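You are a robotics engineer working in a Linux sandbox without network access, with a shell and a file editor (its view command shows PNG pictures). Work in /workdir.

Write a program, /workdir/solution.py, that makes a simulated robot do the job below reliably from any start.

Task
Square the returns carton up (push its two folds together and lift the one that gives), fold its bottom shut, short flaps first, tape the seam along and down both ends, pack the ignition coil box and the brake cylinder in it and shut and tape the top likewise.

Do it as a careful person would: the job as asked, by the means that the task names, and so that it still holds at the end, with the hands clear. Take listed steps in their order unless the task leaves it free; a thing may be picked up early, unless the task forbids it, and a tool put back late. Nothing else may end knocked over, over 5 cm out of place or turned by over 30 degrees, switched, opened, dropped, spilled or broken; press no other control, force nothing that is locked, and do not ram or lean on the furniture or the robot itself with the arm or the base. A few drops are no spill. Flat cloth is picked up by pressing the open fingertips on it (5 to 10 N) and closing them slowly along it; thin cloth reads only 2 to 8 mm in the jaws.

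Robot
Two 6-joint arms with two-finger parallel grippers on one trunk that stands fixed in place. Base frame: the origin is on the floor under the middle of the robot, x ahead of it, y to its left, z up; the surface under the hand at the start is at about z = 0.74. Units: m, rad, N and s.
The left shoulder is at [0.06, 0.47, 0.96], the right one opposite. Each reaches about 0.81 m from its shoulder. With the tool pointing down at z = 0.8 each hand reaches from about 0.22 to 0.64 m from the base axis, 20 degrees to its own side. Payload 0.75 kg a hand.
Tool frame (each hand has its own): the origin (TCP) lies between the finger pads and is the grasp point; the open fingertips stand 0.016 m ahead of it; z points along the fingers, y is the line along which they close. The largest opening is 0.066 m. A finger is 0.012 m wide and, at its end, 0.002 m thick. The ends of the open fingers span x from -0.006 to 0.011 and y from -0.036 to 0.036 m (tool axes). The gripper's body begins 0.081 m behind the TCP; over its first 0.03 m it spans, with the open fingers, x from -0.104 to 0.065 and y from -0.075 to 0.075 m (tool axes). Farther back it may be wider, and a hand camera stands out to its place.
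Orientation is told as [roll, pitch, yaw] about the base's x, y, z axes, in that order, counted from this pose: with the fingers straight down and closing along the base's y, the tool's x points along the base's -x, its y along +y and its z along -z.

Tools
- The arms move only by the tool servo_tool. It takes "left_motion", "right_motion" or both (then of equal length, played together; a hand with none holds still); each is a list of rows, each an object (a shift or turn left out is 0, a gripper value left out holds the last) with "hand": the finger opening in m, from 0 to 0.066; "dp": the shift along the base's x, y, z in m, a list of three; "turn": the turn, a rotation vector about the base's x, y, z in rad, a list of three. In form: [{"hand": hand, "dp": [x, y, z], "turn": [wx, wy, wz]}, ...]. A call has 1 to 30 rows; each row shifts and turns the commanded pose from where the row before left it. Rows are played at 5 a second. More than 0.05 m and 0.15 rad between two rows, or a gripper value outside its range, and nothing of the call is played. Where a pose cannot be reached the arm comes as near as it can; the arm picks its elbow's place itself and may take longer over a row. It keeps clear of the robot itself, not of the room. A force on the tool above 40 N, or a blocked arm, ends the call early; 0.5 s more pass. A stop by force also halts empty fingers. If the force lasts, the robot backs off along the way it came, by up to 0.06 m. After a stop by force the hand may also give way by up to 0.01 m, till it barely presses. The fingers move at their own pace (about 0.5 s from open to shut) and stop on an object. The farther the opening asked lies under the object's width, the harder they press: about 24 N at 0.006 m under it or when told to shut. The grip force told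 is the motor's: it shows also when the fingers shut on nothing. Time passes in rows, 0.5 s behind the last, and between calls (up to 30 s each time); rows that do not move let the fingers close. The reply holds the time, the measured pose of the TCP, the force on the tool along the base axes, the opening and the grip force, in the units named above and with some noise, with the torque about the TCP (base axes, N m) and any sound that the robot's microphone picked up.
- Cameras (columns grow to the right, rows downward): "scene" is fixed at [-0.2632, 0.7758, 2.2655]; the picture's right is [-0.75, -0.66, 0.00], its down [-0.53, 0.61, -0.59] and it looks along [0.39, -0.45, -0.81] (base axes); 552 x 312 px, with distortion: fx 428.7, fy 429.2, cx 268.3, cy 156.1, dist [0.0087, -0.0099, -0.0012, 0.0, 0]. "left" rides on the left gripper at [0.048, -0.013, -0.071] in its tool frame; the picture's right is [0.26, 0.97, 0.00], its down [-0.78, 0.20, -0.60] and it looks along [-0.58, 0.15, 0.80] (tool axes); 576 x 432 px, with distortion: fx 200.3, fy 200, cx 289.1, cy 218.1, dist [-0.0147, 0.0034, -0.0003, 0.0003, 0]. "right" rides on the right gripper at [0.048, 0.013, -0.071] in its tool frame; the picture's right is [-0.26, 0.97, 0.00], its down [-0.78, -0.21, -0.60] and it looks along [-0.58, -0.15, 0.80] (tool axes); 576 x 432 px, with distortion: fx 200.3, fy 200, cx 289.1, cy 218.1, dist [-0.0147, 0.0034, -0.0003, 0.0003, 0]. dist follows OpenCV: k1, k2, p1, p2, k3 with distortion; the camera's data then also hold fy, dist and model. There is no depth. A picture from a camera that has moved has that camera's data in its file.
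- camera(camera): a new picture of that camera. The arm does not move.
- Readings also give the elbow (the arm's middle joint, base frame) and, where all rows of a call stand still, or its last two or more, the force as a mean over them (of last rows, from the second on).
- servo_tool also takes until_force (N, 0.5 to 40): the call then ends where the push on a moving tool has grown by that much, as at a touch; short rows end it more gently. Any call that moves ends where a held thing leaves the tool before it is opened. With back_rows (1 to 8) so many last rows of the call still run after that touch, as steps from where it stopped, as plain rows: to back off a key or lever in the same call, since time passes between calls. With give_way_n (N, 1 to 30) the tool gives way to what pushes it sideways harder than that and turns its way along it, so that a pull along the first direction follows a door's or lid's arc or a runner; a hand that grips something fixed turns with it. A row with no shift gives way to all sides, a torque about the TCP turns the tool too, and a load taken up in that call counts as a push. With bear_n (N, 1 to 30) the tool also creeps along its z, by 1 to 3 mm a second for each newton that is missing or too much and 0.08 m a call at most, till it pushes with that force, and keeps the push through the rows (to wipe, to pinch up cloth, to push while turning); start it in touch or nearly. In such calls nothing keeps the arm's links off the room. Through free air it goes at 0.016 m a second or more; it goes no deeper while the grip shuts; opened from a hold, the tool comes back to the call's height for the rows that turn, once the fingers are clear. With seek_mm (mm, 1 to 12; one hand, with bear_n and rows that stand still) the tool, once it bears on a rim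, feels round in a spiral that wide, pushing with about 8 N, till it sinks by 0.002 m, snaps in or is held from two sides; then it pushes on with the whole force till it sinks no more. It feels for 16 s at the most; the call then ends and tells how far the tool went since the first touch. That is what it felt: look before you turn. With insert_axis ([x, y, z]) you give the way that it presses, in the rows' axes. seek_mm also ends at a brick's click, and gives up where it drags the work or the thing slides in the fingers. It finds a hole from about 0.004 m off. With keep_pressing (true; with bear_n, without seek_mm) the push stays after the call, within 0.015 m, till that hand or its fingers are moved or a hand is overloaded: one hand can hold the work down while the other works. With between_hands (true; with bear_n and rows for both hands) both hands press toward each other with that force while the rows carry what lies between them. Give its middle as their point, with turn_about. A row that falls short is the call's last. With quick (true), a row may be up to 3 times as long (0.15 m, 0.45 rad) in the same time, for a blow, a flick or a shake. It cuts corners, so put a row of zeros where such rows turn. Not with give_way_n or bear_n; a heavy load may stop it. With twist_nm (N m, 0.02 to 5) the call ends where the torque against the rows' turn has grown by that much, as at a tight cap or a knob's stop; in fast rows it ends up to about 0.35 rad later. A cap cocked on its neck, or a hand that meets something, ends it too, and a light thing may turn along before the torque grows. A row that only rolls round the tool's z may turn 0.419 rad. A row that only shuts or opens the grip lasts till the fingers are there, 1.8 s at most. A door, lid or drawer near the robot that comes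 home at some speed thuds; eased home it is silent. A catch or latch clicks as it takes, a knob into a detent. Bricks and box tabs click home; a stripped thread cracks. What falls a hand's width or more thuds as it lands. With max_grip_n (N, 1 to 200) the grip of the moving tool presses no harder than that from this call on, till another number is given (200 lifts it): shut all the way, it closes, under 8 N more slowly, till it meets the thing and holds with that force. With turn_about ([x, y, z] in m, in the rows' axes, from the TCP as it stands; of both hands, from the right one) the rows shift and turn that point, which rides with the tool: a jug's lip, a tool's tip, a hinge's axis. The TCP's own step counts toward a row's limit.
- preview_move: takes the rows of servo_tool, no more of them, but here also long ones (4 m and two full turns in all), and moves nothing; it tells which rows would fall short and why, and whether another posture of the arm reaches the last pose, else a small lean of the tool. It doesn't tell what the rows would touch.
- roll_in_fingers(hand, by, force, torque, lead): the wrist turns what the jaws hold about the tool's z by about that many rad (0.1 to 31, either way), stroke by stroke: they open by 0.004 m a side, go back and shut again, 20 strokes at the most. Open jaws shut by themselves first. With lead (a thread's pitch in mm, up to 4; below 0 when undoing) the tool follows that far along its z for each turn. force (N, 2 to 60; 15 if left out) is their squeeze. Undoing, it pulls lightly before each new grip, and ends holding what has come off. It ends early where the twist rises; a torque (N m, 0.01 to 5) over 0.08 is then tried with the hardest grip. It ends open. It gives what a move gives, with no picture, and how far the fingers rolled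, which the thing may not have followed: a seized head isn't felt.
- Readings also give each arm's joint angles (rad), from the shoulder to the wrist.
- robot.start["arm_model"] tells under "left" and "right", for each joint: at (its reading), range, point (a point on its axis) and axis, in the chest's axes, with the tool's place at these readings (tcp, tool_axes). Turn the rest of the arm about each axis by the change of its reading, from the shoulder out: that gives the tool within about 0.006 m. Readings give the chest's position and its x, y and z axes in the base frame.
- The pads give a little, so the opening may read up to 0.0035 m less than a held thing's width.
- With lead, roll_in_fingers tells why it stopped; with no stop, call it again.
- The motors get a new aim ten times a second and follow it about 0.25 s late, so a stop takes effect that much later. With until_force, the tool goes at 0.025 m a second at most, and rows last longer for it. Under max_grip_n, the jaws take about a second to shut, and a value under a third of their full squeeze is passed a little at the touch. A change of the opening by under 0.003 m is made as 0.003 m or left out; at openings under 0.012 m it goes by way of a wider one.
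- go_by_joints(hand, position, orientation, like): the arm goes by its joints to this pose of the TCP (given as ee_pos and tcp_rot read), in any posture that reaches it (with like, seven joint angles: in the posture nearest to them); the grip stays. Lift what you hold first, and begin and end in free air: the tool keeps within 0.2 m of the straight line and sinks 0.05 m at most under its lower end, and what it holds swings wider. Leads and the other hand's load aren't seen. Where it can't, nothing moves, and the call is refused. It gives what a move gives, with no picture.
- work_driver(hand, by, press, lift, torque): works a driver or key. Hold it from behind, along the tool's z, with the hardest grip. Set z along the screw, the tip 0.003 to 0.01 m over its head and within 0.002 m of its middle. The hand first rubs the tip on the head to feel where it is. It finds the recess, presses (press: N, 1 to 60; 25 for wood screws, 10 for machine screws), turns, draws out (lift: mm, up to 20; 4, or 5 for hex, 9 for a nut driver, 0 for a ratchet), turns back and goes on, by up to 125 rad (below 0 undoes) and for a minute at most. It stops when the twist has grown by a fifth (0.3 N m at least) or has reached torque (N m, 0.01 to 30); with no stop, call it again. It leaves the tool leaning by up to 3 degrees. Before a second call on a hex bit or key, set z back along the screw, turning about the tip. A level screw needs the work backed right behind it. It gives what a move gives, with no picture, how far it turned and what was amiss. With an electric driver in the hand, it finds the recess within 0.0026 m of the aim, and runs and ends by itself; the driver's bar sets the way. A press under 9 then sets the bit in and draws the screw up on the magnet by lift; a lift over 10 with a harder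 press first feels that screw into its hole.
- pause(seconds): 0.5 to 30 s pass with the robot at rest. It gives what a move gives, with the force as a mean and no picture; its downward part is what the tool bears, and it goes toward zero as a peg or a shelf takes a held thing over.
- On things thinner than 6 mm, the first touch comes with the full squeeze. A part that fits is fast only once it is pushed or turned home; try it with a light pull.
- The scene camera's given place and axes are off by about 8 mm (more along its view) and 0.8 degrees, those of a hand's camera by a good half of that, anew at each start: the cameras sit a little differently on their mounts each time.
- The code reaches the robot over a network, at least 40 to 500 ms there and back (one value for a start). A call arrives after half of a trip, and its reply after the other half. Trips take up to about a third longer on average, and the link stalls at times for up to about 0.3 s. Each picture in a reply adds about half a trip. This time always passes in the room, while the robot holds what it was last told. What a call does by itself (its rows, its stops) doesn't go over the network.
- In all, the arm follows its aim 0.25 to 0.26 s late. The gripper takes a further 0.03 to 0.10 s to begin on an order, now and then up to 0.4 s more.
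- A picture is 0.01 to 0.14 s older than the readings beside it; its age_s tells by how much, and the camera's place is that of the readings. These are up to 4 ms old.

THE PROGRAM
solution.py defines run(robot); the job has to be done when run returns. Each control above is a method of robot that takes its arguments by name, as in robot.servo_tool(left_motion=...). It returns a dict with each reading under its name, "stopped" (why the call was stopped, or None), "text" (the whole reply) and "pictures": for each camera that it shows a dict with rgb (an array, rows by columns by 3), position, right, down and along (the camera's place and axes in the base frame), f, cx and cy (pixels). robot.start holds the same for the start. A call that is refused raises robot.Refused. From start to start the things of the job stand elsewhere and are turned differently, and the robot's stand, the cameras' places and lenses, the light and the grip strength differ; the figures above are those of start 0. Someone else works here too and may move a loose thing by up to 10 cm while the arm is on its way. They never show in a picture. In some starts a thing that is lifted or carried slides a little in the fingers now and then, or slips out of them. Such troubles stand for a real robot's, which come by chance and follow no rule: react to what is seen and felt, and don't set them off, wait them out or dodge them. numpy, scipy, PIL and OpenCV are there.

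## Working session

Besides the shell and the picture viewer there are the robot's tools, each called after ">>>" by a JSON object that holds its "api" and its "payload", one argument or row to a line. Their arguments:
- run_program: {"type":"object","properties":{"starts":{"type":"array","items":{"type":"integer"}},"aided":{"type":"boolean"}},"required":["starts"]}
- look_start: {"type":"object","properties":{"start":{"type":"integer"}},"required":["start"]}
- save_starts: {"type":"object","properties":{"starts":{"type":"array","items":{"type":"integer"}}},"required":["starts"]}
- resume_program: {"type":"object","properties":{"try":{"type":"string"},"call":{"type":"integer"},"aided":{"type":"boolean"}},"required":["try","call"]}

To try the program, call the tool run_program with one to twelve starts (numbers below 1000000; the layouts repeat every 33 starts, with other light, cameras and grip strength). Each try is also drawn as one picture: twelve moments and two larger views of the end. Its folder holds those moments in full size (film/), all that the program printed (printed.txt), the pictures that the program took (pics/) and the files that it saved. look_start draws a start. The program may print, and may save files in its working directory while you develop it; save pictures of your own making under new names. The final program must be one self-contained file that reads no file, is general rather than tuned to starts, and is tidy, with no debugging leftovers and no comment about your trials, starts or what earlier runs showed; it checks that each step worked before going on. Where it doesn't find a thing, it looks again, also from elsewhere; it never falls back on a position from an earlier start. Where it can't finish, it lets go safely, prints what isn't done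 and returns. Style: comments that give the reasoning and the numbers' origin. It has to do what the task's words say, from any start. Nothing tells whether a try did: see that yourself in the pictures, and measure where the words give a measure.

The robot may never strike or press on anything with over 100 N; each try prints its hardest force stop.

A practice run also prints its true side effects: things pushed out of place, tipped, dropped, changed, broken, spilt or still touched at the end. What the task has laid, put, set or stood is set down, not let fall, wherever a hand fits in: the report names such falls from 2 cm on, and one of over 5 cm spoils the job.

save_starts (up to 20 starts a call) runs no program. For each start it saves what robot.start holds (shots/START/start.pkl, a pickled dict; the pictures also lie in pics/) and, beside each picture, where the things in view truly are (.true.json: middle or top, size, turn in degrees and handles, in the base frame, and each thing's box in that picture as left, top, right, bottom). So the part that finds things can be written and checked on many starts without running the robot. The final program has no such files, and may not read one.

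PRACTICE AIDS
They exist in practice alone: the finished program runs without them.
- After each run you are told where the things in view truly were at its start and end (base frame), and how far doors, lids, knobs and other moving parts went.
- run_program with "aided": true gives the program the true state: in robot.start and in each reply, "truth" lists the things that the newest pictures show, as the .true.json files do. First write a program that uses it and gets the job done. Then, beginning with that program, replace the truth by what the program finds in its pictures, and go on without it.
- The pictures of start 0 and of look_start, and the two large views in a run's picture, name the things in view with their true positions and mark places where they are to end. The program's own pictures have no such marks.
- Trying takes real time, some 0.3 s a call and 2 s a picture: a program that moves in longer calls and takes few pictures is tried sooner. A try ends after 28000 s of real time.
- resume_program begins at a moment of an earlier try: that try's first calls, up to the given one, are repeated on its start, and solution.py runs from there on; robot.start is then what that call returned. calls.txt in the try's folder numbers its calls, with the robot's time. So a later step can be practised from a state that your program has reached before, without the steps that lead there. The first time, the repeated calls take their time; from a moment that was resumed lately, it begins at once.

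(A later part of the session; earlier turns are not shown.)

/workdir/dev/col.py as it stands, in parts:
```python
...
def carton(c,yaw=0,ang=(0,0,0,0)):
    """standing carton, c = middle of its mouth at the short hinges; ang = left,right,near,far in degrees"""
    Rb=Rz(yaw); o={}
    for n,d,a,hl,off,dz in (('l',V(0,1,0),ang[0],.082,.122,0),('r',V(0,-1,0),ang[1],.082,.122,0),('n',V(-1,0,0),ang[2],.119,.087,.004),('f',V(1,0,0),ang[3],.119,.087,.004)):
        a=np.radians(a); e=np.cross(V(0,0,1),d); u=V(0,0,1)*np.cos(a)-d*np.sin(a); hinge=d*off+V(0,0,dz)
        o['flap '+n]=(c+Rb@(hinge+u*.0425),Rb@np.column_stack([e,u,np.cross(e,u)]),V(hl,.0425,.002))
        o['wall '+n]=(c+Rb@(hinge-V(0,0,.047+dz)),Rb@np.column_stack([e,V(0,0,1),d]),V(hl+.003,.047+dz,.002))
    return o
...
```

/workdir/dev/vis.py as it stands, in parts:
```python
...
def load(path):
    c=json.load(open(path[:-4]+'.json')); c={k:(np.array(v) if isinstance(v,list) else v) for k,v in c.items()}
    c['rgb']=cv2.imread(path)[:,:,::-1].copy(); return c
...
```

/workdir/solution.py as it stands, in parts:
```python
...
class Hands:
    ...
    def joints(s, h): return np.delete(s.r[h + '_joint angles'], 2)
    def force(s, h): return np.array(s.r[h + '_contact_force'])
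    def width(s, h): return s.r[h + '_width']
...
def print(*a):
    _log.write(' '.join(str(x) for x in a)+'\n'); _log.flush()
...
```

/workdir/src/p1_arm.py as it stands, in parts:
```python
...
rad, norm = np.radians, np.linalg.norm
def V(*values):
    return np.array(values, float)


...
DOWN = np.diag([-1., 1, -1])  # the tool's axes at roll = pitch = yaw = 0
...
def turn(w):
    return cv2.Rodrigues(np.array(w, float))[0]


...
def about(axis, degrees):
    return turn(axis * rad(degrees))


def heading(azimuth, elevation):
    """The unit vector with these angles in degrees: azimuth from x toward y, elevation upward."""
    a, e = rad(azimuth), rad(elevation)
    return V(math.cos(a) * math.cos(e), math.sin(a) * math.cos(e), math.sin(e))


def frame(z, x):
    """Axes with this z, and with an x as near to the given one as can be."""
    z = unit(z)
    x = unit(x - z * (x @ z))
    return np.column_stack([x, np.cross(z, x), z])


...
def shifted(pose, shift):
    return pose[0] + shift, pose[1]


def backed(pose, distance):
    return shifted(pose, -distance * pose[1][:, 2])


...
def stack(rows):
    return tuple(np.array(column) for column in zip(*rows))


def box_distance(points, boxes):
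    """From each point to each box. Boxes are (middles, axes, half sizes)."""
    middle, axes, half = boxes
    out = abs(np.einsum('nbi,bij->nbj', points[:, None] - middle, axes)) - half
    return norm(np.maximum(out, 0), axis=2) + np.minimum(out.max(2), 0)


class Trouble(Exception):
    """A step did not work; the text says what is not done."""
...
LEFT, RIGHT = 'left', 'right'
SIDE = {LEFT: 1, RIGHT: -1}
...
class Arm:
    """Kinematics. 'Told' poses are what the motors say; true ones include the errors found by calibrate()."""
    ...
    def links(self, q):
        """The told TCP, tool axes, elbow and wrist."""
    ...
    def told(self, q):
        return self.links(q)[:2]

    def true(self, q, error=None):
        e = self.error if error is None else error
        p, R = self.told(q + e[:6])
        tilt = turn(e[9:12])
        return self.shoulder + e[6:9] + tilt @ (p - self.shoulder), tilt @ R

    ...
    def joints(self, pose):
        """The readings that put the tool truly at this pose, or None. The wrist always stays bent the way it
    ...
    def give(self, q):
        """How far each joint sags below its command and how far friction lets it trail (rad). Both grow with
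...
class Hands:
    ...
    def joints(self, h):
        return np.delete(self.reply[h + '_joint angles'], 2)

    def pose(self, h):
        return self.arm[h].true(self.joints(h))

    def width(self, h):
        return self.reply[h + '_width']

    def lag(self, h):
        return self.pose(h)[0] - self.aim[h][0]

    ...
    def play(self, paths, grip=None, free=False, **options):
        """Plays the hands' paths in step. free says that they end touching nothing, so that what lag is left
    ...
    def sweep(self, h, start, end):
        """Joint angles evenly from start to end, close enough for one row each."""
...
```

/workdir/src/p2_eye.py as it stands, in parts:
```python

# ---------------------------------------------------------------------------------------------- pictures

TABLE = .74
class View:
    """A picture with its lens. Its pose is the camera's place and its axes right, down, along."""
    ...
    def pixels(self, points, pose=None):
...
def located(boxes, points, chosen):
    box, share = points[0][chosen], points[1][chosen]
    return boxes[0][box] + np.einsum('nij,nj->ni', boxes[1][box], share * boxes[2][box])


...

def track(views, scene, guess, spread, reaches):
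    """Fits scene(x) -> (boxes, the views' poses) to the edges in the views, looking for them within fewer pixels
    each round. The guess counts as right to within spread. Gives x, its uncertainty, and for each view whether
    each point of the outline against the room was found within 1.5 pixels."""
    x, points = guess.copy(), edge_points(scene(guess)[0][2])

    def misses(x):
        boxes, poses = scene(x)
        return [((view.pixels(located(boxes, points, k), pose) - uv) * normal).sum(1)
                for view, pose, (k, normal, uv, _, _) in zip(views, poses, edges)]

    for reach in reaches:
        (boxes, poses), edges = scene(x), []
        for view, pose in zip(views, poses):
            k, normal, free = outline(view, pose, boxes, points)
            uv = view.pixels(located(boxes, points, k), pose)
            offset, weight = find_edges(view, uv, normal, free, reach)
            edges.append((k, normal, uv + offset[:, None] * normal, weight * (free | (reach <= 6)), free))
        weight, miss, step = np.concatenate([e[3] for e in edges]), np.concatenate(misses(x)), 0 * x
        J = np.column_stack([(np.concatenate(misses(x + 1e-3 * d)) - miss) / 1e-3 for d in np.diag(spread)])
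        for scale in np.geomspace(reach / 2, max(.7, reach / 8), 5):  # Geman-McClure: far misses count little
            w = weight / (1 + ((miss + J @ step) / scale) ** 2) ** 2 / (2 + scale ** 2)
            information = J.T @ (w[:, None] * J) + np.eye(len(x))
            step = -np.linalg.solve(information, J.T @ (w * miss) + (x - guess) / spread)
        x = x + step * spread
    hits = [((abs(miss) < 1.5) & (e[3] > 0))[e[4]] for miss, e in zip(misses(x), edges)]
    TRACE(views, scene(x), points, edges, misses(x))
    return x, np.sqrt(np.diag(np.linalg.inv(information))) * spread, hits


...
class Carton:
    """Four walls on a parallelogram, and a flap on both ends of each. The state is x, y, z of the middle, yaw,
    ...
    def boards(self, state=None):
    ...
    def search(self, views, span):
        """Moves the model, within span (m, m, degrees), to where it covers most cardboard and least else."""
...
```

```bash
cd /workdir/src; python3 - <<'EOF'
s=open('p2_eye.py').read()
s=s.replace("""def track(views, scene, guess, spread, reaches):""","""def track(views, scene, guess, spread, reaches):""")
open('p2_eye.py','w').write(s)
EOF
cat > p3_base.py <<'EOF'


# ---------------------------------------------------------------------------------------------- moving and looking

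def block(low, high):
    return (V(*low) + high) / 2, np.eye(3), (V(*high) - low) / 2


TABLE_TOP = block((-1, -2, 0), (2, 2, TABLE))
PLATFORM = block((-.4, -.56, .78), (.185, .56, .85))  # the robot's own deck overhangs the table
PARK = {h: (V(.35, .42 * side, 1.09), DOWN) for h, side in SIDE.items()}


class Workplace(Hands):
    """Knows what stands around, finds clear ways through it, and takes pictures."""

    def __init__(self, robot):
        super().__init__(robot)
        self.carton = None
        self.things = {}  # name: box
        self.load = {h: np.zeros((0, 4)) for h in SIDE}  # balls that fill what a hand holds, in the tool's axes
        # Till they are seen, the leaflet is taken to stand as near as leaves room for the flat carton.
        self.things['leaflet'] = V(.55, -.15, .87), about(Y, 35), V(.015, .4, .165)

    def room(self, carton=True):
        boxes = [TABLE_TOP, PLATFORM, *self.things.values()]
        return stack(boxes + (list(zip(*self.carton.boards())) if carton and self.carton else []))

    def balls(self, h, q, width=None):
        middles, radii = self.arm[h].balls(q, self.width(h) if width is None else width)
        p, R = self.arm[h].true(q)
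        return np.vstack([middles, p + self.load[h][:, :3] @ R.T]), np.r_[radii, self.load[h][:, 3]]

    def clearance(self, h, width=None, carton=True):
        """A function that tells how far the arm at joint angles q is from the room and from the other arm."""
        other = LEFT if h == RIGHT else RIGHT
        room, (others, sizes) = self.room(carton), self.balls(other, self.joints(other))

        def gap(q):
            middles, radii = self.balls(h, q, width)
            apart = (norm(middles[:, None] - others, axis=2) - sizes).min(1) - .01
            return (np.minimum(box_distance(middles, room).min(1), apart) - radii).min()
        return gap

    def travel(self, h, pose, width=None, margin=.025):
        """Goes to the pose by the joints, by way of up to two raised poses if the direct way is not clear."""
        arm, gap = self.arm[h], self.clearance(h, None if width is None else max(width, self.width(h)))
        start, goal = self.q[h], arm.joints(pose)
        if goal is None:
            raise Trouble(f'the {h} hand cannot reach {np.round(pose[0], 2)}')
        ends = [(arm.true(q)[0], gap(q)) for q in (start, goal)]

        def clear(a, b):  # near an end the way may be as tight as the end itself
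            return all(gap(q) > min(margin, *(g - .003 + .2 * norm(arm.true(q)[0] - p) for p, g in ends))
                       for q in self.sweep(h, a, b))

        def raised(pose):
            poses = [shifted(backed(pose, back), Z * up + Y * SIDE[h] * out)
                     for back, up, out in itertools.product((0, .06), (0, .06, .13, .22), (0, .12))]
            return [q for q in map(arm.joints, poses[1:] + [PARK[h]]) if q is not None and gap(q) > margin]

        ways = [[start, goal]]
        if not clear(start, goal):
            firsts = [start] + [q for q in raised(self.aim[h]) if clear(start, q)]
            lasts = [goal] + [q for q in raised(pose) if clear(q, goal)]
            park = arm.joints(PARK[h])
            ways = [[start, a, *c, b, goal] for a in firsts for b in lasts for c in ([], [park])]
            ways.sort(key=lambda way: norm(np.diff(way, axis=0) * V(2, 2, 2, 1, 1, .5), axis=1).sum())
        for way in ways:
            if all(clear(a, b) for a, b in zip(way[1:-2], way[2:-1])):
                path = [q for a, b in zip(way, way[1:]) if a is not b for q in self.sweep(h, a, b)]
                return self.play({h: [arm.true(q) for q in path + [goal]]},
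                                 grip=None if width is None else {h: width}, free=True)
        raise Trouble(f'no clear way for the {h} hand to {np.round(pose[0], 2)}')

    def hiding(self, camera):
        """Boxes that hold the parts of the robot that the camera may see."""
        boxes = [PLATFORM]
        for h, arm in self.arm.items():
            q, (p, R), spare = self.joints(h), self.pose(h), .001 if h == camera else .008
            parts = [((0, s * (self.width(h) / 2 + half[1] - .003), z), half) for s in (1, -1) for z, half in (
                (.008, (.011, .005, .01)), (-.01, (.017, .009, .01)), (-.03, (.025, .013, .011)), (-.06, (.03, .016, .02)))]
            parts += [(ball[:3], [.85 * ball[3]] * 3) for ball in self.load[h]]
            if h != camera:
                parts += [((0, 0, -.096), (.024, .077, .017)), ((-.02, 0, -.15), (.085, .035, .075))]
                _, _, elbow, wrist = arm.links(q)
                boxes += [((a + b) / 2, frame(b - a, V(.1, .2, 1)), V(.05, .05, norm(b - a) / 2 + .04))
                          for a, b in ((elbow, wrist), (arm.shoulder, elbow))]
            boxes += [(p + R @ V(*middle), R, V(*half) + spare) for middle, half in parts]
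        return boxes

    def picture(self, camera):
        view = View(self.call('camera', camera=camera)['pictures'][camera])
        view.hidden = self.hiding(camera)
        if camera in SIDE:
            view.hand, view.q = camera, self.joints(camera)
            p, R = self.arm[camera].told(view.q)
            view.mount = R.T @ (view.pose[0] - p), R.T @ view.pose[1]
            view.pose = self.arm[camera].camera(view.q, view.mount)
        return view

    def viewpoints(self, h, target, distances, elevations, azimuths=range(0, 360, 30)):
        """Joint angles, clear of everything, that put the target in the half of the picture that the fingers
        leave free: that is 12 degrees off the tool's axis, seen from the camera."""
        gap, out = self.clearance(h, 0), []
        for distance, elevation, azimuth, roll in itertools.product(distances, elevations, azimuths, range(0, 360, 40)):
            R = frame(-heading(azimuth, elevation), heading(azimuth + 90, 0)) @ about(Z, roll) @ about(Y, 12)
            q = self.arm[h].joints((target + distance * heading(azimuth, elevation) - R @ V(.048, 0, -.071), R))
            if q is not None and q[4] > .3 and q[2] > .6 and abs(q[5]) < 2.7 and abs(q[3]) < 1.8 and gap(q) > .04:
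                out.append(q)
        return out

    def find_flat_carton(self):
        """Looks from above in two ways, with the other arm out of the fixed camera's way."""
        for h in SIDE:
            self.travel(h, PARK[h], 0)
        views = [self.picture('scene')]
        for place, lean in ((V(.3, -.17, 1.13), 0), (V(.33, -.2, 1.13), -22)):
            self.travel(RIGHT, (place, about(Y, lean) @ DOWN))
            views.append(self.picture(RIGHT))
        self.carton = Carton(.38, -.2, 0)
        self.carton.search(views, (.2, .25, 40))

    def calibrate(self):
        """Finds each arm's errors from ten pictures of the flat carton, taken in postures as unlike as can be.
        That brings the hands from 2 to 6 degrees off to within about 2 mm."""
        views = []
        for h in (RIGHT, LEFT):
            choice = np.array(self.viewpoints(h, self.carton.pose()[0], (.27, .35, .46), (48, 62, 78)))
            choice, weights = choice[[self.arm[h].true(q)[0][2] > .9 for q in choice]], V(1.5, 1.5, 1.5, 1.5, 1.5, .7)
            chosen = [choice[norm(choice - self.q[h], axis=1).argmin()]]
            while len(chosen) < 10:
                chosen.append(choice[norm((choice[:, None] - chosen) * weights, axis=2).min(1).argmax()])
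            while chosen:
                q = chosen.pop(int(np.argmin(norm(chosen - self.q[h], axis=1))))
                self.travel(h, self.arm[h].true(q))
                views.append(self.picture(h))
            self.travel(h, PARK[h])

        def scene(x):
            state, errors = self.carton.state.copy(), dict(zip(SIDE, x[3:].reshape(2, -1)))
            state[[0, 1, 3]] = x[:3]
            return self.carton.boards(state), [self.arm[v.hand].camera(v.q, v.mount, errors[v.hand]) for v in views]

        x, _, hits = track(views, scene, np.r_[self.carton.state[[0, 1, 3]], np.zeros(36)],
                           np.r_[.03, .03, 6, Arm.SPREAD, Arm.SPREAD], (36, 28, 20, 14, 8, 5, 3, 3))
        LOG('calib', [(int(h.sum()), len(h)) for h in hits], x[:3], *np.round(x[3:].reshape(2, -1) * 1000).astype(int))
        if sum(h.sum() < .5 * len(h) for h in hits) > 1:
            return False
        self.carton.state[[0, 1, 3]] = x[:3]
        for h, error in zip(SIDE, x[3:].reshape(2, -1)):
            self.arm[h].error = error
            self.aim[h] = self.arm[h].true(self.q[h])
        return True
EOF
cat > /workdir/dev/harness.py <<'EOF'

# ======================= development only
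import pickle, base64, traceback, time, zlib
np.set_printoptions(suppress=True,precision=4,linewidth=250)
_log=open('log.txt','w'); _n=[0]
def LOG(*a): _log.write(' '.join(str(x) for x in a)+'\n'); _log.flush()
def mm(v): return ','.join('%d'%round(1000*x) for x in v)
def TRACE(views,scene,points,edges,miss):
    boxes,poses=scene; _n[0]+=1
    for i,view in enumerate(views[:3]):
        im=view.rgb[:,:,::-1].copy(); k,n,uv,w,free=edges[i]; m=view.pixels(located(boxes,points,k),poses[i])
        for j in range(len(k)):
            cv2.circle(im,tuple(int(round(t)) for t in m[j]),1,((0,255,0) if free[j] else (255,255,0)) if w[j]>0 and abs(miss[i][j])<1.5 else (0,0,255) if free[j] else (255,0,255),-1)
        cv2.imwrite('fit%03d_%d.jpg'%(DEV[0].n,i),im)
DEV=[None]
def SAVE(name,im): cv2.imwrite('%s%03d.jpg'%(name,DEV[0].n),im)
class Dev(Job):
    loud=False
    def call(s,tool,**kw):
        r=super().call(tool,**kw); s.n+=1; s.note(r)
        x=[l for l in r['text'].split('\n') if l and not l.startswith(('left_','right_','chest','t: ','truth')) and 'joints allow' not in l]
        if x: LOG('  NOTE #%d'%s.n,[l[:150] for l in x])
        if s.loud and tool=='servo_tool': s.tell([h for h in SIDE if h+'_motion' in kw])
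        return r
    def note(s,r):
        t=r.get('truth') or []; s.seen=[x['name'].replace('returns carton ','') for x in t]; s.T.update(zip(s.seen,t))
    def real(s):
        T=s.T; o=''
        if 'returns carton' in s.seen and s.carton and not s.carton.standing:
            t=T['returns carton']; f=[T[n]['now'] if n!='back wall' else 180-T[n]['now'] for n in ['left wall','right wall','back wall'] if n in s.seen]; f=rad(f[0] if f else 2)
            o+=' c(%s) y%g'%(mm(V(*t['centre'])-.085*math.cos(f)*heading(t['yaw']+180,0)),t['yaw']+90)
        elif 'inside' in s.seen: o+=' top(%s) y%g'%(mm(T['inside']['top']),T['inside']['yaw']%180-90)
        for n in ['left wall','right wall','back wall']:
            if n in s.seen: o+=' W%g'%round(T[n]['now'] if n!='back wall' else 180-T[n]['now'],1); break
        for e in ['bottom','top']:
            o+=' '+e[0]+':'+','.join('%s%d'%(w[0],round(T[w+' '+e+' flap']['now'])) for w in ['left','right','front','back'] if w+' '+e+' flap' in s.seen)
        return o
    def tell(s,hands=(),tag=''):
        o='#%d t%.0f %s'%(s.n,s.reply['t'],tag)
        for h in hands: o+=' %s(%s) e%s F%s w%.0f'%(h[0].upper(),mm(s.pose(h)[0]),mm(s.lag(h)),mm(V(*s.reply[h+'_contact_force'])/1000),s.width(h)*1000)
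        LOG(o+s.real())
    def model(s,tag=''):
        c=s.carton; LOG('   model',tag,'c(%s) y%.1f W%.1f'%(mm(c.pose()[0]),*c.state[3:5]),np.round(c.state[5:]).astype(int),'| true'+s.real())
    def mark(s,name):
        d={k:v for k,v in s.__dict__.items() if k not in('robot','reply','views')}
        d['arm']={h:a.error for h,a in s.arm.items()}; d['carton']=s.carton and s.carton.__dict__
        pickle.dump(d,open('mark_%s_%d.pkl'%(name,s.n),'wb')); LOG('== mark',name,s.n,'t%.0f cpu%.0f'%(s.reply['t'],time.process_time()))
def run(robot):
    s=DEV[0]=Dev(robot); s.n=0; s.T={}; s.note(robot.start)
    if STATE:
        d=pickle.loads(zlib.decompress(base64.b64decode(STATE)))
        for h,e in d.pop('arm').items(): s.arm[h].error=e
        c=d.pop('carton')
        if c: s.carton=Carton(0,0,0); s.carton.__dict__.update(c)
        s.__dict__.update(d)
    try: main(s)
    except Exception: LOG(traceback.format_exc()[-900:]); s.tell(SIDE)
EOF
cat > /workdir/dev/mk.py <<'EOF'
"""mk.py main.py [run[:start] mark]  -> solution.py"""
import sys,glob,base64,zlib,py_compile
s=''.join(open(f).read() for f in sorted(glob.glob('/workdir/src/p[0-9]*.py')))+open('/workdir/dev/harness.py').read()+open('/workdir/dev/'+sys.argv[1]).read()
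st=''
if len(sys.argv)>2:
    r=sys.argv[2].split(':'); f=sorted(glob.glob('/workdir/runs/%03d_start%s/mark_%s_*.pkl'%(int(r[0]),r[1] if len(r)>1 else '*',sys.argv[3])))[0]
    st=base64.b64encode(zlib.compress(open(f,'rb').read())).decode(); print('resume',f.split('/')[3],f.split('_')[-1][:-4])
open('/workdir/solution.py','w').write(s+'\nSTATE=%r\n'%st); py_compile.compile('/workdir/solution.py',doraise=True)
EOF
cat > p4_job.py <<'EOF'


class Job(Workplace):
    pass
EOF
cat > /workdir/dev/m1.py <<'EOF'
def main(s):
    s.find_flat_carton(); s.model('found')
    LOG(s.calibrate()); s.model('cal'); s.mark('cal')
    for h,pl,lean,yaw in [(RIGHT,V(.33,-.2,1.1),-30,0),(RIGHT,V(.38,-.62,1.1),-10,0),(LEFT,V(.33,.22,1.1),-5,0),(LEFT,V(.42,.22,1.08),-30,0)]:
        s.travel(h,(pl,about(Z,yaw)@about(Y,lean)@DOWN)); v=s.picture(h)
        pickle.dump(dict(pic=s.reply['pictures'][h],pose=v.pose,hidden=v.hidden,T=s.T),open('view%d.pkl'%s.n,'wb'))
EOF
cd /workdir/dev; python3 mk.py m1.py
cat > fake.py <<'EOF'
"""Kinematic stand-in for the robot: checks code paths and reach offline."""
from env import *
class Fake:
    def __init__(s,n=0):
        s.start=start(n); s.q={h:np.delete(s.start[h+'_joint angles'],2) for h in SIDE}; s.arm={h:Arm(h) for h in SIDE}
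        s.cmd={h:s.arm[h].told(s.q[h]-s.arm[h].give(s.q[h])[0]) for h in SIDE}; s.w={h:.066 for h in SIDE}; s.t=0; s.calls=0
    def reply(s):
        r={'stopped':None,'text':'','t':s.t}; s.calls+=1
        for h in SIDE: r[h+'_joint angles']=np.insert(s.q[h],2,0); r[h+'_width']=s.w[h]; r[h+'_contact_force']=[0,0,0]
        return r
    def servo_tool(s,**kw):
        for h in SIDE:
            for row in kw.get(h+'_motion',[]):
                s.cmd[h]=s.cmd[h][0]+row['dp'],turn(row['turn'])@s.cmd[h][1]; s.w[h]=row.get('hand',s.w[h]); s.t+=.2
            q=s.arm[h].joints(s.cmd[h])
            if q is not None: s.q[h]=q+s.arm[h].give(q)[0]
        return s.reply()
    def camera(s,camera):
        r=s.reply(); r['pictures']={camera:s.start['pictures'][camera]}; return r
LOG=print
EOF
cat > a.py <<'EOF'
from fake import *
import env; env.LOG=print
for c in [(.352,-.15),(.49,-.33),(.26,-.14)]:
    f=Fake(0); j=Job(f); t=time.time(); j.find_flat_carton(); print(time.time()-t); j.carton=Carton(*c,0)
    j.calibrate(); print(time.time()-t,f.calls,f.t)
EOF
python3 a.py 2>&1 | cut -c1-200
```

```text
0.3115363121032715
calib [(99, 126), (104, 126), (105, 126), (102, 126), (107, 126), (97, 126), (97, 126), (100, 126), (99, 126), (104, 126), (21, 53), (21, 53), (20, 53), (21, 53), (23, 53), (22, 53), (21, 53), (21, 53
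4.600524187088013 52 79.8000000000006
0.2682960033416748
calib [(33, 121), (32, 121), (34, 122), (34, 121), (34, 121), (31, 122), (32, 122), (34, 122), (37, 122), (36, 122), (14, 33), (14, 33), (14, 33), (14, 33), (14, 33), (14, 33), (14, 33), (14, 33), (14
3.9943742752075195 53 71.40000000000047
0.26012253761291504
calib [(24, 79), (21, 79), (25, 78), (24, 77), (25, 78), (24, 78), (26, 78), (25, 79), (22, 78), (23, 80), (11, 40), (11, 38), (11, 39), (9, 40), (10, 37), (10, 40), (9, 38), (9, 37), (8, 40), (10, 40
4.023237466812134 52 92.00000000000077
```

>>> {"api": "run_program", "payload": {
  "starts": [0,3,16,23,24,27],
  "aided": true
}}

```text
start 0: the program crashed; ended at 5 s after 3 calls; force stops 0; side effects: none; picture: runs/060_start0/film.png
truly, at the start (base frame, m): returns carton middle [0.352, -0.065, 0.742], turned -90.0 degrees; ignition coil box middle [0.461, 0.373, 0.767], turned -166.0 degrees; returns carton inside top [0.307, -0.065, 0.828], turned -90.0 degrees; brake cylinder middle [0.409, 0.245, 0.763], turned 80.0 degrees; returns carton left wall middle [0.352, -0.03, 0.749], turned to 2.0 degrees (shut 90.0, open 0.0); returns carton left bottom flap middle [0.262, -0.03, 0.749], turned to 0.0 degrees (shut 90.0, open 0.0); returns carton front bottom flap middle [0.258, -0.065, 0.742], turned to 0.0 degrees (shut 90.0, open 0.0); returns carton left top flap middle [0.442, -0.03, 0.749], turned to 0.0 degrees (shut 90.0, open 0.0); returns carton front top flap middle [0.446, -0.065, 0.742], turned to 0.0 degrees (shut 90.0, open 0.0); returns carton back wall middle [0.352, -0.235, 0.752], turned to 178.0 degrees (shut 90.0, open 0.0); returns carton back bottom flap middle [0.258, -0.235, 0.752], turned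 to 0.0 degrees (shut 90.0, open 0.0); returns carton back top flap middle [0.446, -0.235, 0.752], turned to 0.0 degrees (shut 90.0, open 0.0); carton leaflet middle [0.682, -0.15, 0.873], turned -90.0 degrees
truly, at the end (base frame, m): returns carton middle [0.352, -0.065, 0.742], turned -90.0 degrees; ignition coil box middle [0.461, 0.373, 0.767], turned -166.0 degrees; returns carton inside top [0.307, -0.065, 0.828], turned -90.0 degrees; brake cylinder middle [0.409, 0.245, 0.763], turned 80.0 degrees; returns carton back wall middle [0.352, -0.235, 0.752], turned to 178.0 degrees (shut 90.0, open 0.0); returns carton right bottom flap middle [0.262, -0.27, 0.745], turned to -0.0 degrees (shut 90.0, open 0.0); returns carton back bottom flap middle [0.258, -0.235, 0.752], turned to 0.0 degrees (shut 90.0, open 0.0); returns carton back top flap middle [0.446, -0.235, 0.752], turned to 0.0 degrees (shut 90.0, open 0.0)
truly, parts that move: returns carton left wall turns from 90 (shut) to 0 (open) degrees: 2 at the start, 2 to 2 on the way, 2 at the end; returns carton left bottom flap turns from 90 (shut) to 0 (open) degrees: 0 at the start, 0 to 0 on the way, 0 at the end; returns carton front bottom flap turns from 90 (shut) to 0 (open) degrees: 0 at the start, 0 to 0 on the way, 0 at the end; returns carton left top flap turns from 90 (shut) to 0 (open) degrees: 0 at the start, 0 to 0 on the way, 0 at the end; returns carton front top flap turns from 90 (shut) to 0 (open) degrees: 0 at the start, 0 to 0 on the way, 0 at the end; returns carton back wall turns from 90 (shut) to 0 (open) degrees: 178 at the start, 178 to 178 on the way, 178 at the end; returns carton back bottom flap turns from 90 (shut) to 0 (open) degrees: 0 at the start, 0 to 0 on the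 way, 0 at the end; returns carton back top flap turns from 90 (shut) to 0 (open) degrees: 0 at the start, 0 to 0 on the way, 0 at the end
Traceback (most recent call last):
  File "solution.py", line 737, in run
    try: main(s)
         ~~~~^^^
  File "solution.py", line 740, in main
    s.find_flat_carton(); s.model('found')
    ~~~~~~~~~~~~~~~~~~^^
  File "solution.py", line 640, in find_flat_carton
    views = [self.picture('scene')]
             ~~~~~~~~~~~~^^^^^^^^^
  File "solution.py", line 617, in picture
    view.hidden = self.hiding(camera)
                  ~~~~~~~~~~~^^^^^^^^
  File "solution.py", line 603, in hiding
    q, (p, R), spare = self.joints(h), self.pose(h), .001 if h == camera else .008
                       ~~~~~~~~~~~^^^
  File "solution.py", line 184, in joints
    return np.delete(self.reply[h + '_joint angles'], 2)
                     ~~~~~~~~~~^^^^^^^^^^^^^^^^^^^^^
KeyError: 'left_joint angles'

During handling of the above exception, another exception occurred:

Traceback (most recent call last):
  File "solution.py", line 738, in run
    except Exception: LOG(traceback.format_exc()[-900:]); s.tell(SIDE)
                                                          ~~~~~~^^^^^^
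  File "solution.py", line 720, in tell
    o='#%d t%.0f %s'%(s.n,s.reply['t'],tag)
                          ~~~~~~~^^^^^
KeyError: 't'

start 3: the program crashed; ended at 5 s after 3 calls; force stops 0; side effects: none; picture: runs/060_start3/film.png
truly, at the start (base frame, m): ignition coil box middle [0.704, 0.193, 0.767], turned -130.0 degrees; returns carton inside top [0.321, -0.162, 0.828], turned -94.0 degrees; brake cylinder middle [0.317, 0.132, 0.763], turned -172.0 degrees; returns carton left wall middle [0.368, -0.13, 0.749], turned to 2.0 degrees (shut 90.0, open 0.0); returns carton back wall middle [0.353, -0.335, 0.752], turned to 178.0 degrees (shut 90.0, open 0.0); returns carton front bottom flap middle [0.272, -0.159, 0.742], turned to 0.0 degrees (shut 90.0, open 0.0); returns carton left bottom flap middle [0.278, -0.124, 0.749], turned to 0.0 degrees (shut 90.0, open 0.0); returns carton back bottom flap middle [0.26, -0.328, 0.752], turned to 0.0 degrees (shut 90.0, open 0.0); returns carton front top flap middle [0.459, -0.172, 0.742], turned to 0.0 degrees (shut 90.0, open 0.0); returns carton left top flap middle [0.458, -0.137, 0.749], turned to 0.0 degrees (shut 90.0, open 0.0); returns carton back top flap middle [0.447, -0.342, 0.752], turned to 0.0 degrees (shut 90.0, open 0.0); carton leaflet middle [0.726, -0.273, 0.873], turned -89.0 degrees
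truly, at the end (base frame, m): ignition coil box middle [0.704, 0.193, 0.767], turned -130.0 degrees; returns carton inside top [0.321, -0.162, 0.828], turned -94.0 degrees; brake cylinder middle [0.317, 0.132, 0.763], turned -172.0 degrees; returns carton back wall middle [0.353, -0.335, 0.752], turned to 178.0 degrees (shut 90.0, open 0.0); returns carton back top flap middle [0.447, -0.342, 0.752], turned to 0.0 degrees (shut 90.0, open 0.0); returns carton back bottom flap middle [0.26, -0.328, 0.752], turned to 0.0 degrees (shut 90.0, open 0.0); returns carton front top flap middle [0.459, -0.172, 0.742], turned to 0.0 degrees (shut 90.0, open 0.0); returns carton front bottom flap middle [0.272, -0.159, 0.742], turned to 0.0 degrees (shut 90.0, open 0.0); returns carton left wall middle [0.368, -0.13, 0.749], turned to 2.0 degrees (shut 90.0, open 0.0)
truly, parts that move: returns carton left wall turns from 90 (shut) to 0 (open) degrees: 2 at the start, 2 to 2 on the way, 2 at the end; returns carton back wall turns from 90 (shut) to 0 (open) degrees: 178 at the start, 178 to 178 on the way, 178 at the end; returns carton front bottom flap turns from 90 (shut) to 0 (open) degrees: 0 at the start, 0 to 0 on the way, 0 at the end; returns carton left bottom flap turns from 90 (shut) to 0 (open) degrees: 0 at the start, 0 to 0 on the way, 0 at the end; returns carton back bottom flap turns from 90 (shut) to 0 (open) degrees: 0 at the start, 0 to 0 on the way, 0 at the end; returns carton front top flap turns from 90 (shut) to 0 (open) degrees: 0 at the start, 0 to 0 on the way, 0 at the end; returns carton left top flap turns from 90 (shut) to 0 (open) degrees: 0 at the start, 0 to 0 on the way, 0 at the end; returns carton back top flap turns from 90 (shut) to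 0 (open) degrees: 0 at the start, 0 to 0 on the way, 0 at the end
Traceback (most recent call last):
  File "solution.py", line 737, in run
    try: main(s)
         ~~~~^^^
  File "solution.py", line 740, in main
    s.find_flat_carton(); s.model('found')
    ~~~~~~~~~~~~~~~~~~^^
  File "solution.py", line 640, in find_flat_carton
    views = [self.picture('scene')]
             ~~~~~~~~~~~~^^^^^^^^^
  File "solution.py", line 617, in picture
    view.hidden = self.hiding(camera)
                  ~~~~~~~~~~~^^^^^^^^
  File "solution.py", line 603, in hiding
    q, (p, R), spare = self.joints(h), self.pose(h), .001 if h == camera else .008
                       ~~~~~~~~~~~^^^
  File "solution.py", line 184, in joints
    return np.delete(self.reply[h + '_joint angles'], 2)
                     ~~~~~~~~~~^^^^^^^^^^^^^^^^^^^^^
KeyError: 'left_joint angles'

During handling of the above exception, another exception occurred:

Traceback (most recent call last):
  File "solution.py", line 738, in run
    except Exception: LOG(traceback.format_exc()[-900:]); s.tell(SIDE)
                                                          ~~~~~~^^^^^^
  File "solution.py", line 720, in tell
    o='#%d t%.0f %s'%(s.n,s.reply['t'],tag)
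                          ~~~~~~~^^^^^
KeyError: 't'

start 16: the program crashed; ended at 5 s after 3 calls; force stops 0; side effects: none; picture: runs/060_start16/film.png
truly, at the start (base frame, m): returns carton middle [0.256, -0.053, 0.742], turned -85.0 degrees; ignition coil box middle [0.55, 0.165, 0.767], turned -19.0 degrees; returns carton inside top [0.211, -0.057, 0.828], turned -85.0 degrees; brake cylinder middle [0.437, 0.29, 0.763], turned 60.0 degrees; returns carton back top flap middle [0.365, -0.213, 0.752], turned to 0.0 degrees (shut 90.0, open 0.0); returns carton front top flap middle [0.349, -0.044, 0.742], turned to 0.0 degrees (shut 90.0, open 0.0); returns carton back wall middle [0.272, -0.222, 0.752], turned to 178.0 degrees (shut 90.0, open 0.0); carton leaflet middle [0.566, -0.284, 0.873], turned -97.0 degrees; returns carton left top flap middle [0.342, -0.009, 0.749], turned to 0.0 degrees (shut 90.0, open 0.0); returns carton left wall middle [0.252, -0.018, 0.749], turned to 2.0 degrees (shut 90.0, open 0.0); returns carton back bottom flap middle [0.178, -0.231, 0.752], turned to 0.0 degrees (shut 90.0, open 0.0); returns carton left bottom flap middle [0.163, -0.026, 0.749], turned to 0.0 degrees (shut 90.0, open 0.0)
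truly, at the end (base frame, m): returns carton middle [0.256, -0.053, 0.742], turned -85.0 degrees; ignition coil box middle [0.55, 0.165, 0.767], turned -19.0 degrees; returns carton inside top [0.211, -0.057, 0.828], turned -85.0 degrees; brake cylinder middle [0.437, 0.29, 0.763], turned 60.0 degrees; carton leaflet middle [0.566, -0.284, 0.873], turned -97.0 degrees; returns carton right top flap middle [0.364, -0.249, 0.745], turned to -0.0 degrees (shut 90.0, open 0.0); returns carton right wall middle [0.275, -0.257, 0.745], turned to 2.0 degrees (shut 90.0, open 0.0); returns carton back top flap middle [0.365, -0.213, 0.752], turned to 0.0 degrees (shut 90.0, open 0.0); returns carton back wall middle [0.272, -0.222, 0.752], turned to 178.0 degrees (shut 90.0, open 0.0); returns carton back bottom flap middle [0.178, -0.231, 0.752], turned to 0.0 degrees (shut 90.0, open 0.0); red tape gun middle [0.516, -0.666, 0.769], turned 14.0 degrees
truly, parts that move: returns carton back top flap turns from 90 (shut) to 0 (open) degrees: 0 at the start, 0 to 0 on the way, 0 at the end; returns carton front top flap turns from 90 (shut) to 0 (open) degrees: 0 at the start, 0 to 0 on the way, 0 at the end; returns carton back wall turns from 90 (shut) to 0 (open) degrees: 178 at the start, 178 to 178 on the way, 178 at the end; returns carton left top flap turns from 90 (shut) to 0 (open) degrees: 0 at the start, 0 to 0 on the way, 0 at the end; returns carton left wall turns from 90 (shut) to 0 (open) degrees: 2 at the start, 2 to 2 on the way, 2 at the end; returns carton back bottom flap turns from 90 (shut) to 0 (open) degrees: 0 at the start, 0 to 0 on the way, 0 at the end; returns carton left bottom flap turns from 90 (shut) to 0 (open) degrees: 0 at the start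, 0 to 0 on the way, 0 at the end; returns carton right top flap turns from 90 (shut) to 0 (open) degrees: -0 at the start, -0 to -0 on the way, -0 at the end
Traceback (most recent call last):
  File "solution.py", line 737, in run
    try: main(s)
         ~~~~^^^
  File "solution.py", line 740, in main
    s.find_flat_carton(); s.model('found')
    ~~~~~~~~~~~~~~~~~~^^
  File "solution.py", line 640, in find_flat_carton
    views = [self.picture('scene')]
             ~~~~~~~~~~~~^^^^^^^^^
  File "solution.py", line 617, in picture
    view.hidden = self.hiding(camera)
                  ~~~~~~~~~~~^^^^^^^^
  File "solution.py", line 603, in hiding
    q, (p, R), spare = self.joints(h), self.pose(h), .001 if h == camera else .008
                       ~~~~~~~~~~~^^^
  File "solution.py", line 184, in joints
    return np.delete(self.reply[h + '_joint angles'], 2)
                     ~~~~~~~~~~^^^^^^^^^^^^^^^^^^^^^
KeyError: 'left_joint angles'

During handling of the above exception, another exception occurred:

Traceback (most recent call last):
  File "solution.py", line 738, in run
    except Exception: LOG(traceback.format_exc()[-900:]); s.tell(SIDE)
                                                          ~~~~~~^^^^^^
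  File "solution.py", line 720, in tell
    o='#%d t%.0f %s'%(s.n,s.reply['t'],tag)
                          ~~~~~~~^^^^^
KeyError: 't'

start 23: the program crashed; ended at 6 s after 3 calls; force stops 0; side effects: none; picture: runs/060_start23/film.png
truly, at the start (base frame, m): returns carton middle [0.426, -0.123, 0.742], turned -108.0 degrees; ignition coil box middle [0.729, 0.248, 0.767], turned 86.0 degrees; returns carton inside top [0.383, -0.11, 0.828], turned -108.0 degrees; brake cylinder middle [0.355, 0.277, 0.763], turned 159.0 degrees; returns carton front bottom flap middle [0.336, -0.094, 0.742], turned to 0.0 degrees (shut 90.0, open 0.0); returns carton left bottom flap middle [0.351, -0.062, 0.749], turned to 0.0 degrees (shut 90.0, open 0.0); returns carton left wall middle [0.437, -0.09, 0.749], turned to 2.0 degrees (shut 90.0, open 0.0); returns carton back bottom flap middle [0.284, -0.256, 0.752], turned to 0.0 degrees (shut 90.0, open 0.0); returns carton back wall middle [0.373, -0.285, 0.752], turned to 178.0 degrees (shut 90.0, open 0.0); returns carton left top flap middle [0.522, -0.118, 0.749], turned to 0.0 degrees (shut 90.0, open 0.0); returns carton front top flap middle [0.515, -0.153, 0.742], turned to 0.0 degrees (shut 90.0, open 0.0); returns carton back top flap middle [0.462, -0.314, 0.752], turned to 0.0 degrees (shut 90.0, open 0.0); carton leaflet middle [0.741, -0.206, 0.873], turned -92.0 degrees
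truly, at the end (base frame, m): ignition coil box middle [0.729, 0.248, 0.767], turned 86.0 degrees; returns carton inside top [0.383, -0.11, 0.828], turned -108.0 degrees; brake cylinder middle [0.355, 0.277, 0.763], turned 159.0 degrees; returns carton back wall middle [0.373, -0.285, 0.752], turned to 178.0 degrees (shut 90.0, open 0.0); returns carton back top flap middle [0.462, -0.314, 0.752], turned to 0.0 degrees (shut 90.0, open 0.0); returns carton back bottom flap middle [0.284, -0.256, 0.752], turned to 0.0 degrees (shut 90.0, open 0.0); red tape gun middle [0.479, -0.58, 0.769], turned -12.0 degrees
truly, parts that move: returns carton front bottom flap turns from 90 (shut) to 0 (open) degrees: 0 at the start, 0 to 0 on the way, 0 at the end; returns carton left bottom flap turns from 90 (shut) to 0 (open) degrees: 0 at the start, 0 to 0 on the way, 0 at the end; returns carton left wall turns from 90 (shut) to 0 (open) degrees: 2 at the start, 2 to 2 on the way, 2 at the end; returns carton back bottom flap turns from 90 (shut) to 0 (open) degrees: 0 at the start, 0 to 0 on the way, 0 at the end; returns carton back wall turns from 90 (shut) to 0 (open) degrees: 178 at the start, 178 to 178 on the way, 178 at the end; returns carton left top flap turns from 90 (shut) to 0 (open) degrees: 0 at the start, 0 to 0 on the way, 0 at the end; returns carton front top flap turns from 90 (shut) to 0 (open) degrees: 0 at the start, 0 to 0 on the way, 0 at the end; returns carton back top flap turns from 90 (shut) to 0 (open) degrees: 0 at the start, 0 to 0 on the way, 0 at the end
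Traceback (most recent call last):
  File "solution.py", line 737, in run
    try: main(s)
         ~~~~^^^
  File "solution.py", line 740, in main
    s.find_flat_carton(); s.model('found')
    ~~~~~~~~~~~~~~~~~~^^
  File "solution.py", line 640, in find_flat_carton
    views = [self.picture('scene')]
             ~~~~~~~~~~~~^^^^^^^^^
  File "solution.py", line 617, in picture
    view.hidden = self.hiding(camera)
                  ~~~~~~~~~~~^^^^^^^^
  File "solution.py", line 603, in hiding
    q, (p, R), spare = self.joints(h), self.pose(h), .001 if h == camera else .008
                       ~~~~~~~~~~~^^^
  File "solution.py", line 184, in joints
    return np.delete(self.reply[h + '_joint angles'], 2)
                     ~~~~~~~~~~^^^^^^^^^^^^^^^^^^^^^
KeyError: 'left_joint angles'

During handling of the above exception, another exception occurred:

Traceback (most recent call last):
  File "solution.py", line 738, in run
    except Exception: LOG(traceback.format_exc()[-900:]); s.tell(SIDE)
                                                          ~~~~~~^^^^^^
  File "solution.py", line 720, in tell
    o='#%d t%.0f %s'%(s.n,s.reply['t'],tag)
                          ~~~~~~~^^^^^
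KeyError: 't'

start 24: the program crashed; ended at 5 s after 3 calls; force stops 0; side effects: none; picture: runs/060_start24/film.png
truly, at the start (base frame, m): returns carton middle [0.343, 0.031, 0.742], turned -94.0 degrees; ignition coil box middle [0.335, 0.405, 0.767], turned -166.0 degrees; returns carton inside top [0.298, 0.034, 0.828], turned -94.0 degrees; brake cylinder middle [0.309, 0.289, 0.763], turned 114.0 degrees; returns carton left wall middle [0.345, 0.066, 0.749], turned to 2.0 degrees (shut 90.0, open 0.0); returns carton front top flap middle [0.436, 0.025, 0.742], turned to 0.0 degrees (shut 90.0, open 0.0); returns carton left top flap middle [0.435, 0.06, 0.749], turned to 0.0 degrees (shut 90.0, open 0.0); returns carton back wall middle [0.331, -0.139, 0.752], turned to 178.0 degrees (shut 90.0, open 0.0); returns carton left bottom flap middle [0.255, 0.072, 0.749], turned to 0.0 degrees (shut 90.0, open 0.0); returns carton front bottom flap middle [0.249, 0.037, 0.742], turned to 0.0 degrees (shut 90.0, open 0.0); returns carton back top flap middle [0.425, -0.145, 0.752], turned to 0.0 degrees (shut 90.0, open 0.0); returns carton back bottom flap middle [0.238, -0.132, 0.752], turned to 0.0 degrees (shut 90.0, open 0.0); carton leaflet middle [0.659, 0.013, 0.873], turned -101.0 degrees
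truly, at the end (base frame, m): returns carton middle [0.343, 0.031, 0.742], turned -94.0 degrees; ignition coil box middle [0.335, 0.405, 0.767], turned -166.0 degrees; returns carton inside top [0.298, 0.034, 0.828], turned -94.0 degrees; brake cylinder middle [0.309, 0.289, 0.763], turned 114.0 degrees; returns carton right wall middle [0.329, -0.174, 0.745], turned to 2.0 degrees (shut 90.0, open 0.0); returns carton right top flap middle [0.419, -0.18, 0.745], turned to -0.0 degrees (shut 90.0, open 0.0); returns carton back wall middle [0.331, -0.139, 0.752], turned to 178.0 degrees (shut 90.0, open 0.0); returns carton back top flap middle [0.425, -0.145, 0.752], turned to 0.0 degrees (shut 90.0, open 0.0)
truly, parts that move: returns carton left wall turns from 90 (shut) to 0 (open) degrees: 2 at the start, 2 to 2 on the way, 2 at the end; returns carton front top flap turns from 90 (shut) to 0 (open) degrees: 0 at the start, 0 to 0 on the way, 0 at the end; returns carton left top flap turns from 90 (shut) to 0 (open) degrees: 0 at the start, 0 to 0 on the way, 0 at the end; returns carton back wall turns from 90 (shut) to 0 (open) degrees: 178 at the start, 178 to 178 on the way, 178 at the end; returns carton left bottom flap turns from 90 (shut) to 0 (open) degrees: 0 at the start, 0 to 0 on the way, 0 at the end; returns carton front bottom flap turns from 90 (shut) to 0 (open) degrees: 0 at the start, 0 to 0 on the way, 0 at the end; returns carton back top flap turns from 90 (shut) to 0 (open) degrees: 0 at the start, 0 to 0 on the way, 0 at the end; returns carton back bottom flap turns from 90 (shut) to 0 (open) degrees: 0 at the start, 0 to 0 on the way, 0 at the end
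Traceback (most recent call last):
  File "solution.py", line 737, in run
    try: main(s)
         ~~~~^^^
  File "solution.py", line 740, in main
    s.find_flat_carton(); s.model('found')
    ~~~~~~~~~~~~~~~~~~^^
  File "solution.py", line 640, in find_flat_carton
    views = [self.picture('scene')]
             ~~~~~~~~~~~~^^^^^^^^^
  File "solution.py", line 617, in picture
    view.hidden = self.hiding(camera)
                  ~~~~~~~~~~~^^^^^^^^
  File "solution.py", line 603, in hiding
    q, (p, R), spare = self.joints(h), self.pose(h), .001 if h == camera else .008
                       ~~~~~~~~~~~^^^
  File "solution.py", line 184, in joints
    return np.delete(self.reply[h + '_joint angles'], 2)
                     ~~~~~~~~~~^^^^^^^^^^^^^^^^^^^^^
KeyError: 'left_joint angles'

During handling of the above exception, another exception occurred:

Traceback (most recent call last):
  File "solution.py", line 738, in run
    except Exception: LOG(traceback.format_exc()[-900:]); s.tell(SIDE)
                                                          ~~~~~~^^^^^^
  File "solution.py", line 720, in tell
    o='#%d t%.0f %s'%(s.n,s.reply['t'],tag)
                          ~~~~~~~^^^^^
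KeyError: 't'

start 27: the program crashed; ended at 6 s after 3 calls; force stops 0; side effects: none; picture: runs/060_start27/film.png
truly, at the start (base frame, m): ignition coil box middle [0.716, 0.269, 0.767], turned 83.0 degrees; returns carton inside top [0.259, -0.095, 0.828], turned -86.0 degrees; brake cylinder middle [0.582, 0.183, 0.763], turned 79.0 degrees; returns carton left wall middle [0.301, -0.057, 0.749], turned to 2.0 degrees (shut 90.0, open 0.0); returns carton back wall middle [0.315, -0.261, 0.752], turned to 178.0 degrees (shut 90.0, open 0.0); returns carton front top flap middle [0.397, -0.085, 0.742], turned to 0.0 degrees (shut 90.0, open 0.0); returns carton left top flap middle [0.39, -0.05, 0.749], turned to 0.0 degrees (shut 90.0, open 0.0); returns carton back top flap middle [0.409, -0.254, 0.752], turned to 0.0 degrees (shut 90.0, open 0.0); returns carton front bottom flap middle [0.209, -0.098, 0.742], turned to 0.0 degrees (shut 90.0, open 0.0); returns carton left bottom flap middle [0.211, -0.063, 0.749], turned to 0.0 degrees (shut 90.0, open 0.0); returns carton back bottom flap middle [0.222, -0.268, 0.752], turned to 0.0 degrees (shut 90.0, open 0.0); returns carton right wall middle [0.318, -0.296, 0.745], turned to 2.0 degrees (shut 90.0, open 0.0); returns carton right top flap middle [0.407, -0.29, 0.745], turned to -0.0 degrees (shut 90.0, open 0.0); returns carton right bottom flap middle [0.228, -0.303, 0.745], turned to -0.0 degrees (shut 90.0, open 0.0); carton leaflet middle [0.622, -0.1, 0.873], turned -85.0 degrees
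truly, at the end (base frame, m): ignition coil box middle [0.716, 0.269, 0.767], turned 83.0 degrees; returns carton inside top [0.259, -0.095, 0.828], turned -86.0 degrees; brake cylinder middle [0.582, 0.183, 0.763], turned 79.0 degrees; returns carton right wall middle [0.318, -0.296, 0.745], turned to 2.0 degrees (shut 90.0, open 0.0); returns carton right top flap middle [0.407, -0.29, 0.745], turned to -0.0 degrees (shut 90.0, open 0.0); returns carton back wall middle [0.315, -0.261, 0.752], turned to 178.0 degrees (shut 90.0, open 0.0); returns carton back top flap middle [0.409, -0.254, 0.752], turned to 0.0 degrees (shut 90.0, open 0.0); returns carton right bottom flap middle [0.228, -0.303, 0.745], turned to -0.0 degrees (shut 90.0, open 0.0); returns carton back bottom flap middle [0.222, -0.268, 0.752], turned to 0.0 degrees (shut 90.0, open 0.0); red tape gun middle [0.489, -0.606, 0.769], turned -15.0 degrees
truly, parts that move: returns carton left wall turns from 90 (shut) to 0 (open) degrees: 2 at the start, 2 to 2 on the way, 2 at the end; returns carton back wall turns from 90 (shut) to 0 (open) degrees: 178 at the start, 178 to 178 on the way, 178 at the end; returns carton front top flap turns from 90 (shut) to 0 (open) degrees: 0 at the start, 0 to 0 on the way, 0 at the end; returns carton left top flap turns from 90 (shut) to 0 (open) degrees: 0 at the start, 0 to 0 on the way, 0 at the end; returns carton back top flap turns from 90 (shut) to 0 (open) degrees: 0 at the start, 0 to 0 on the way, 0 at the end; returns carton front bottom flap turns from 90 (shut) to 0 (open) degrees: 0 at the start, 0 to 0 on the way, 0 at the end; returns carton left bottom flap turns from 90 (shut) to 0 (open) degrees: 0 at the start, 0 to 0 on the way, 0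 at the end; returns carton back bottom flap turns from 90 (shut) to 0 (open) degrees: 0 at the start, 0 to 0 on the way, 0 at the end
Traceback (most recent call last):
  File "solution.py", line 737, in run
    try: main(s)
         ~~~~^^^
  File "solution.py", line 740, in main
    s.find_flat_carton(); s.model('found')
    ~~~~~~~~~~~~~~~~~~^^
  File "solution.py", line 640, in find_flat_carton
    views = [self.picture('scene')]
             ~~~~~~~~~~~~^^^^^^^^^
  File "solution.py", line 617, in picture
    view.hidden = self.hiding(camera)
                  ~~~~~~~~~~~^^^^^^^^
  File "solution.py", line 603, in hiding
    q, (p, R), spare = self.joints(h), self.pose(h), .001 if h == camera else .008
                       ~~~~~~~~~~~^^^
  File "solution.py", line 184, in joints
    return np.delete(self.reply[h + '_joint angles'], 2)
                     ~~~~~~~~~~^^^^^^^^^^^^^^^^^^^^^
KeyError: 'left_joint angles'

During handling of the above exception, another exception occurred:

Traceback (most recent call last):
  File "solution.py", line 738, in run
    except Exception: LOG(traceback.format_exc()[-900:]); s.tell(SIDE)
                                                          ~~~~~~^^^^^^
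  File "solution.py", line 720, in tell
    o='#%d t%.0f %s'%(s.n,s.reply['t'],tag)
                          ~~~~~~~^^^^^
KeyError: 't'
```

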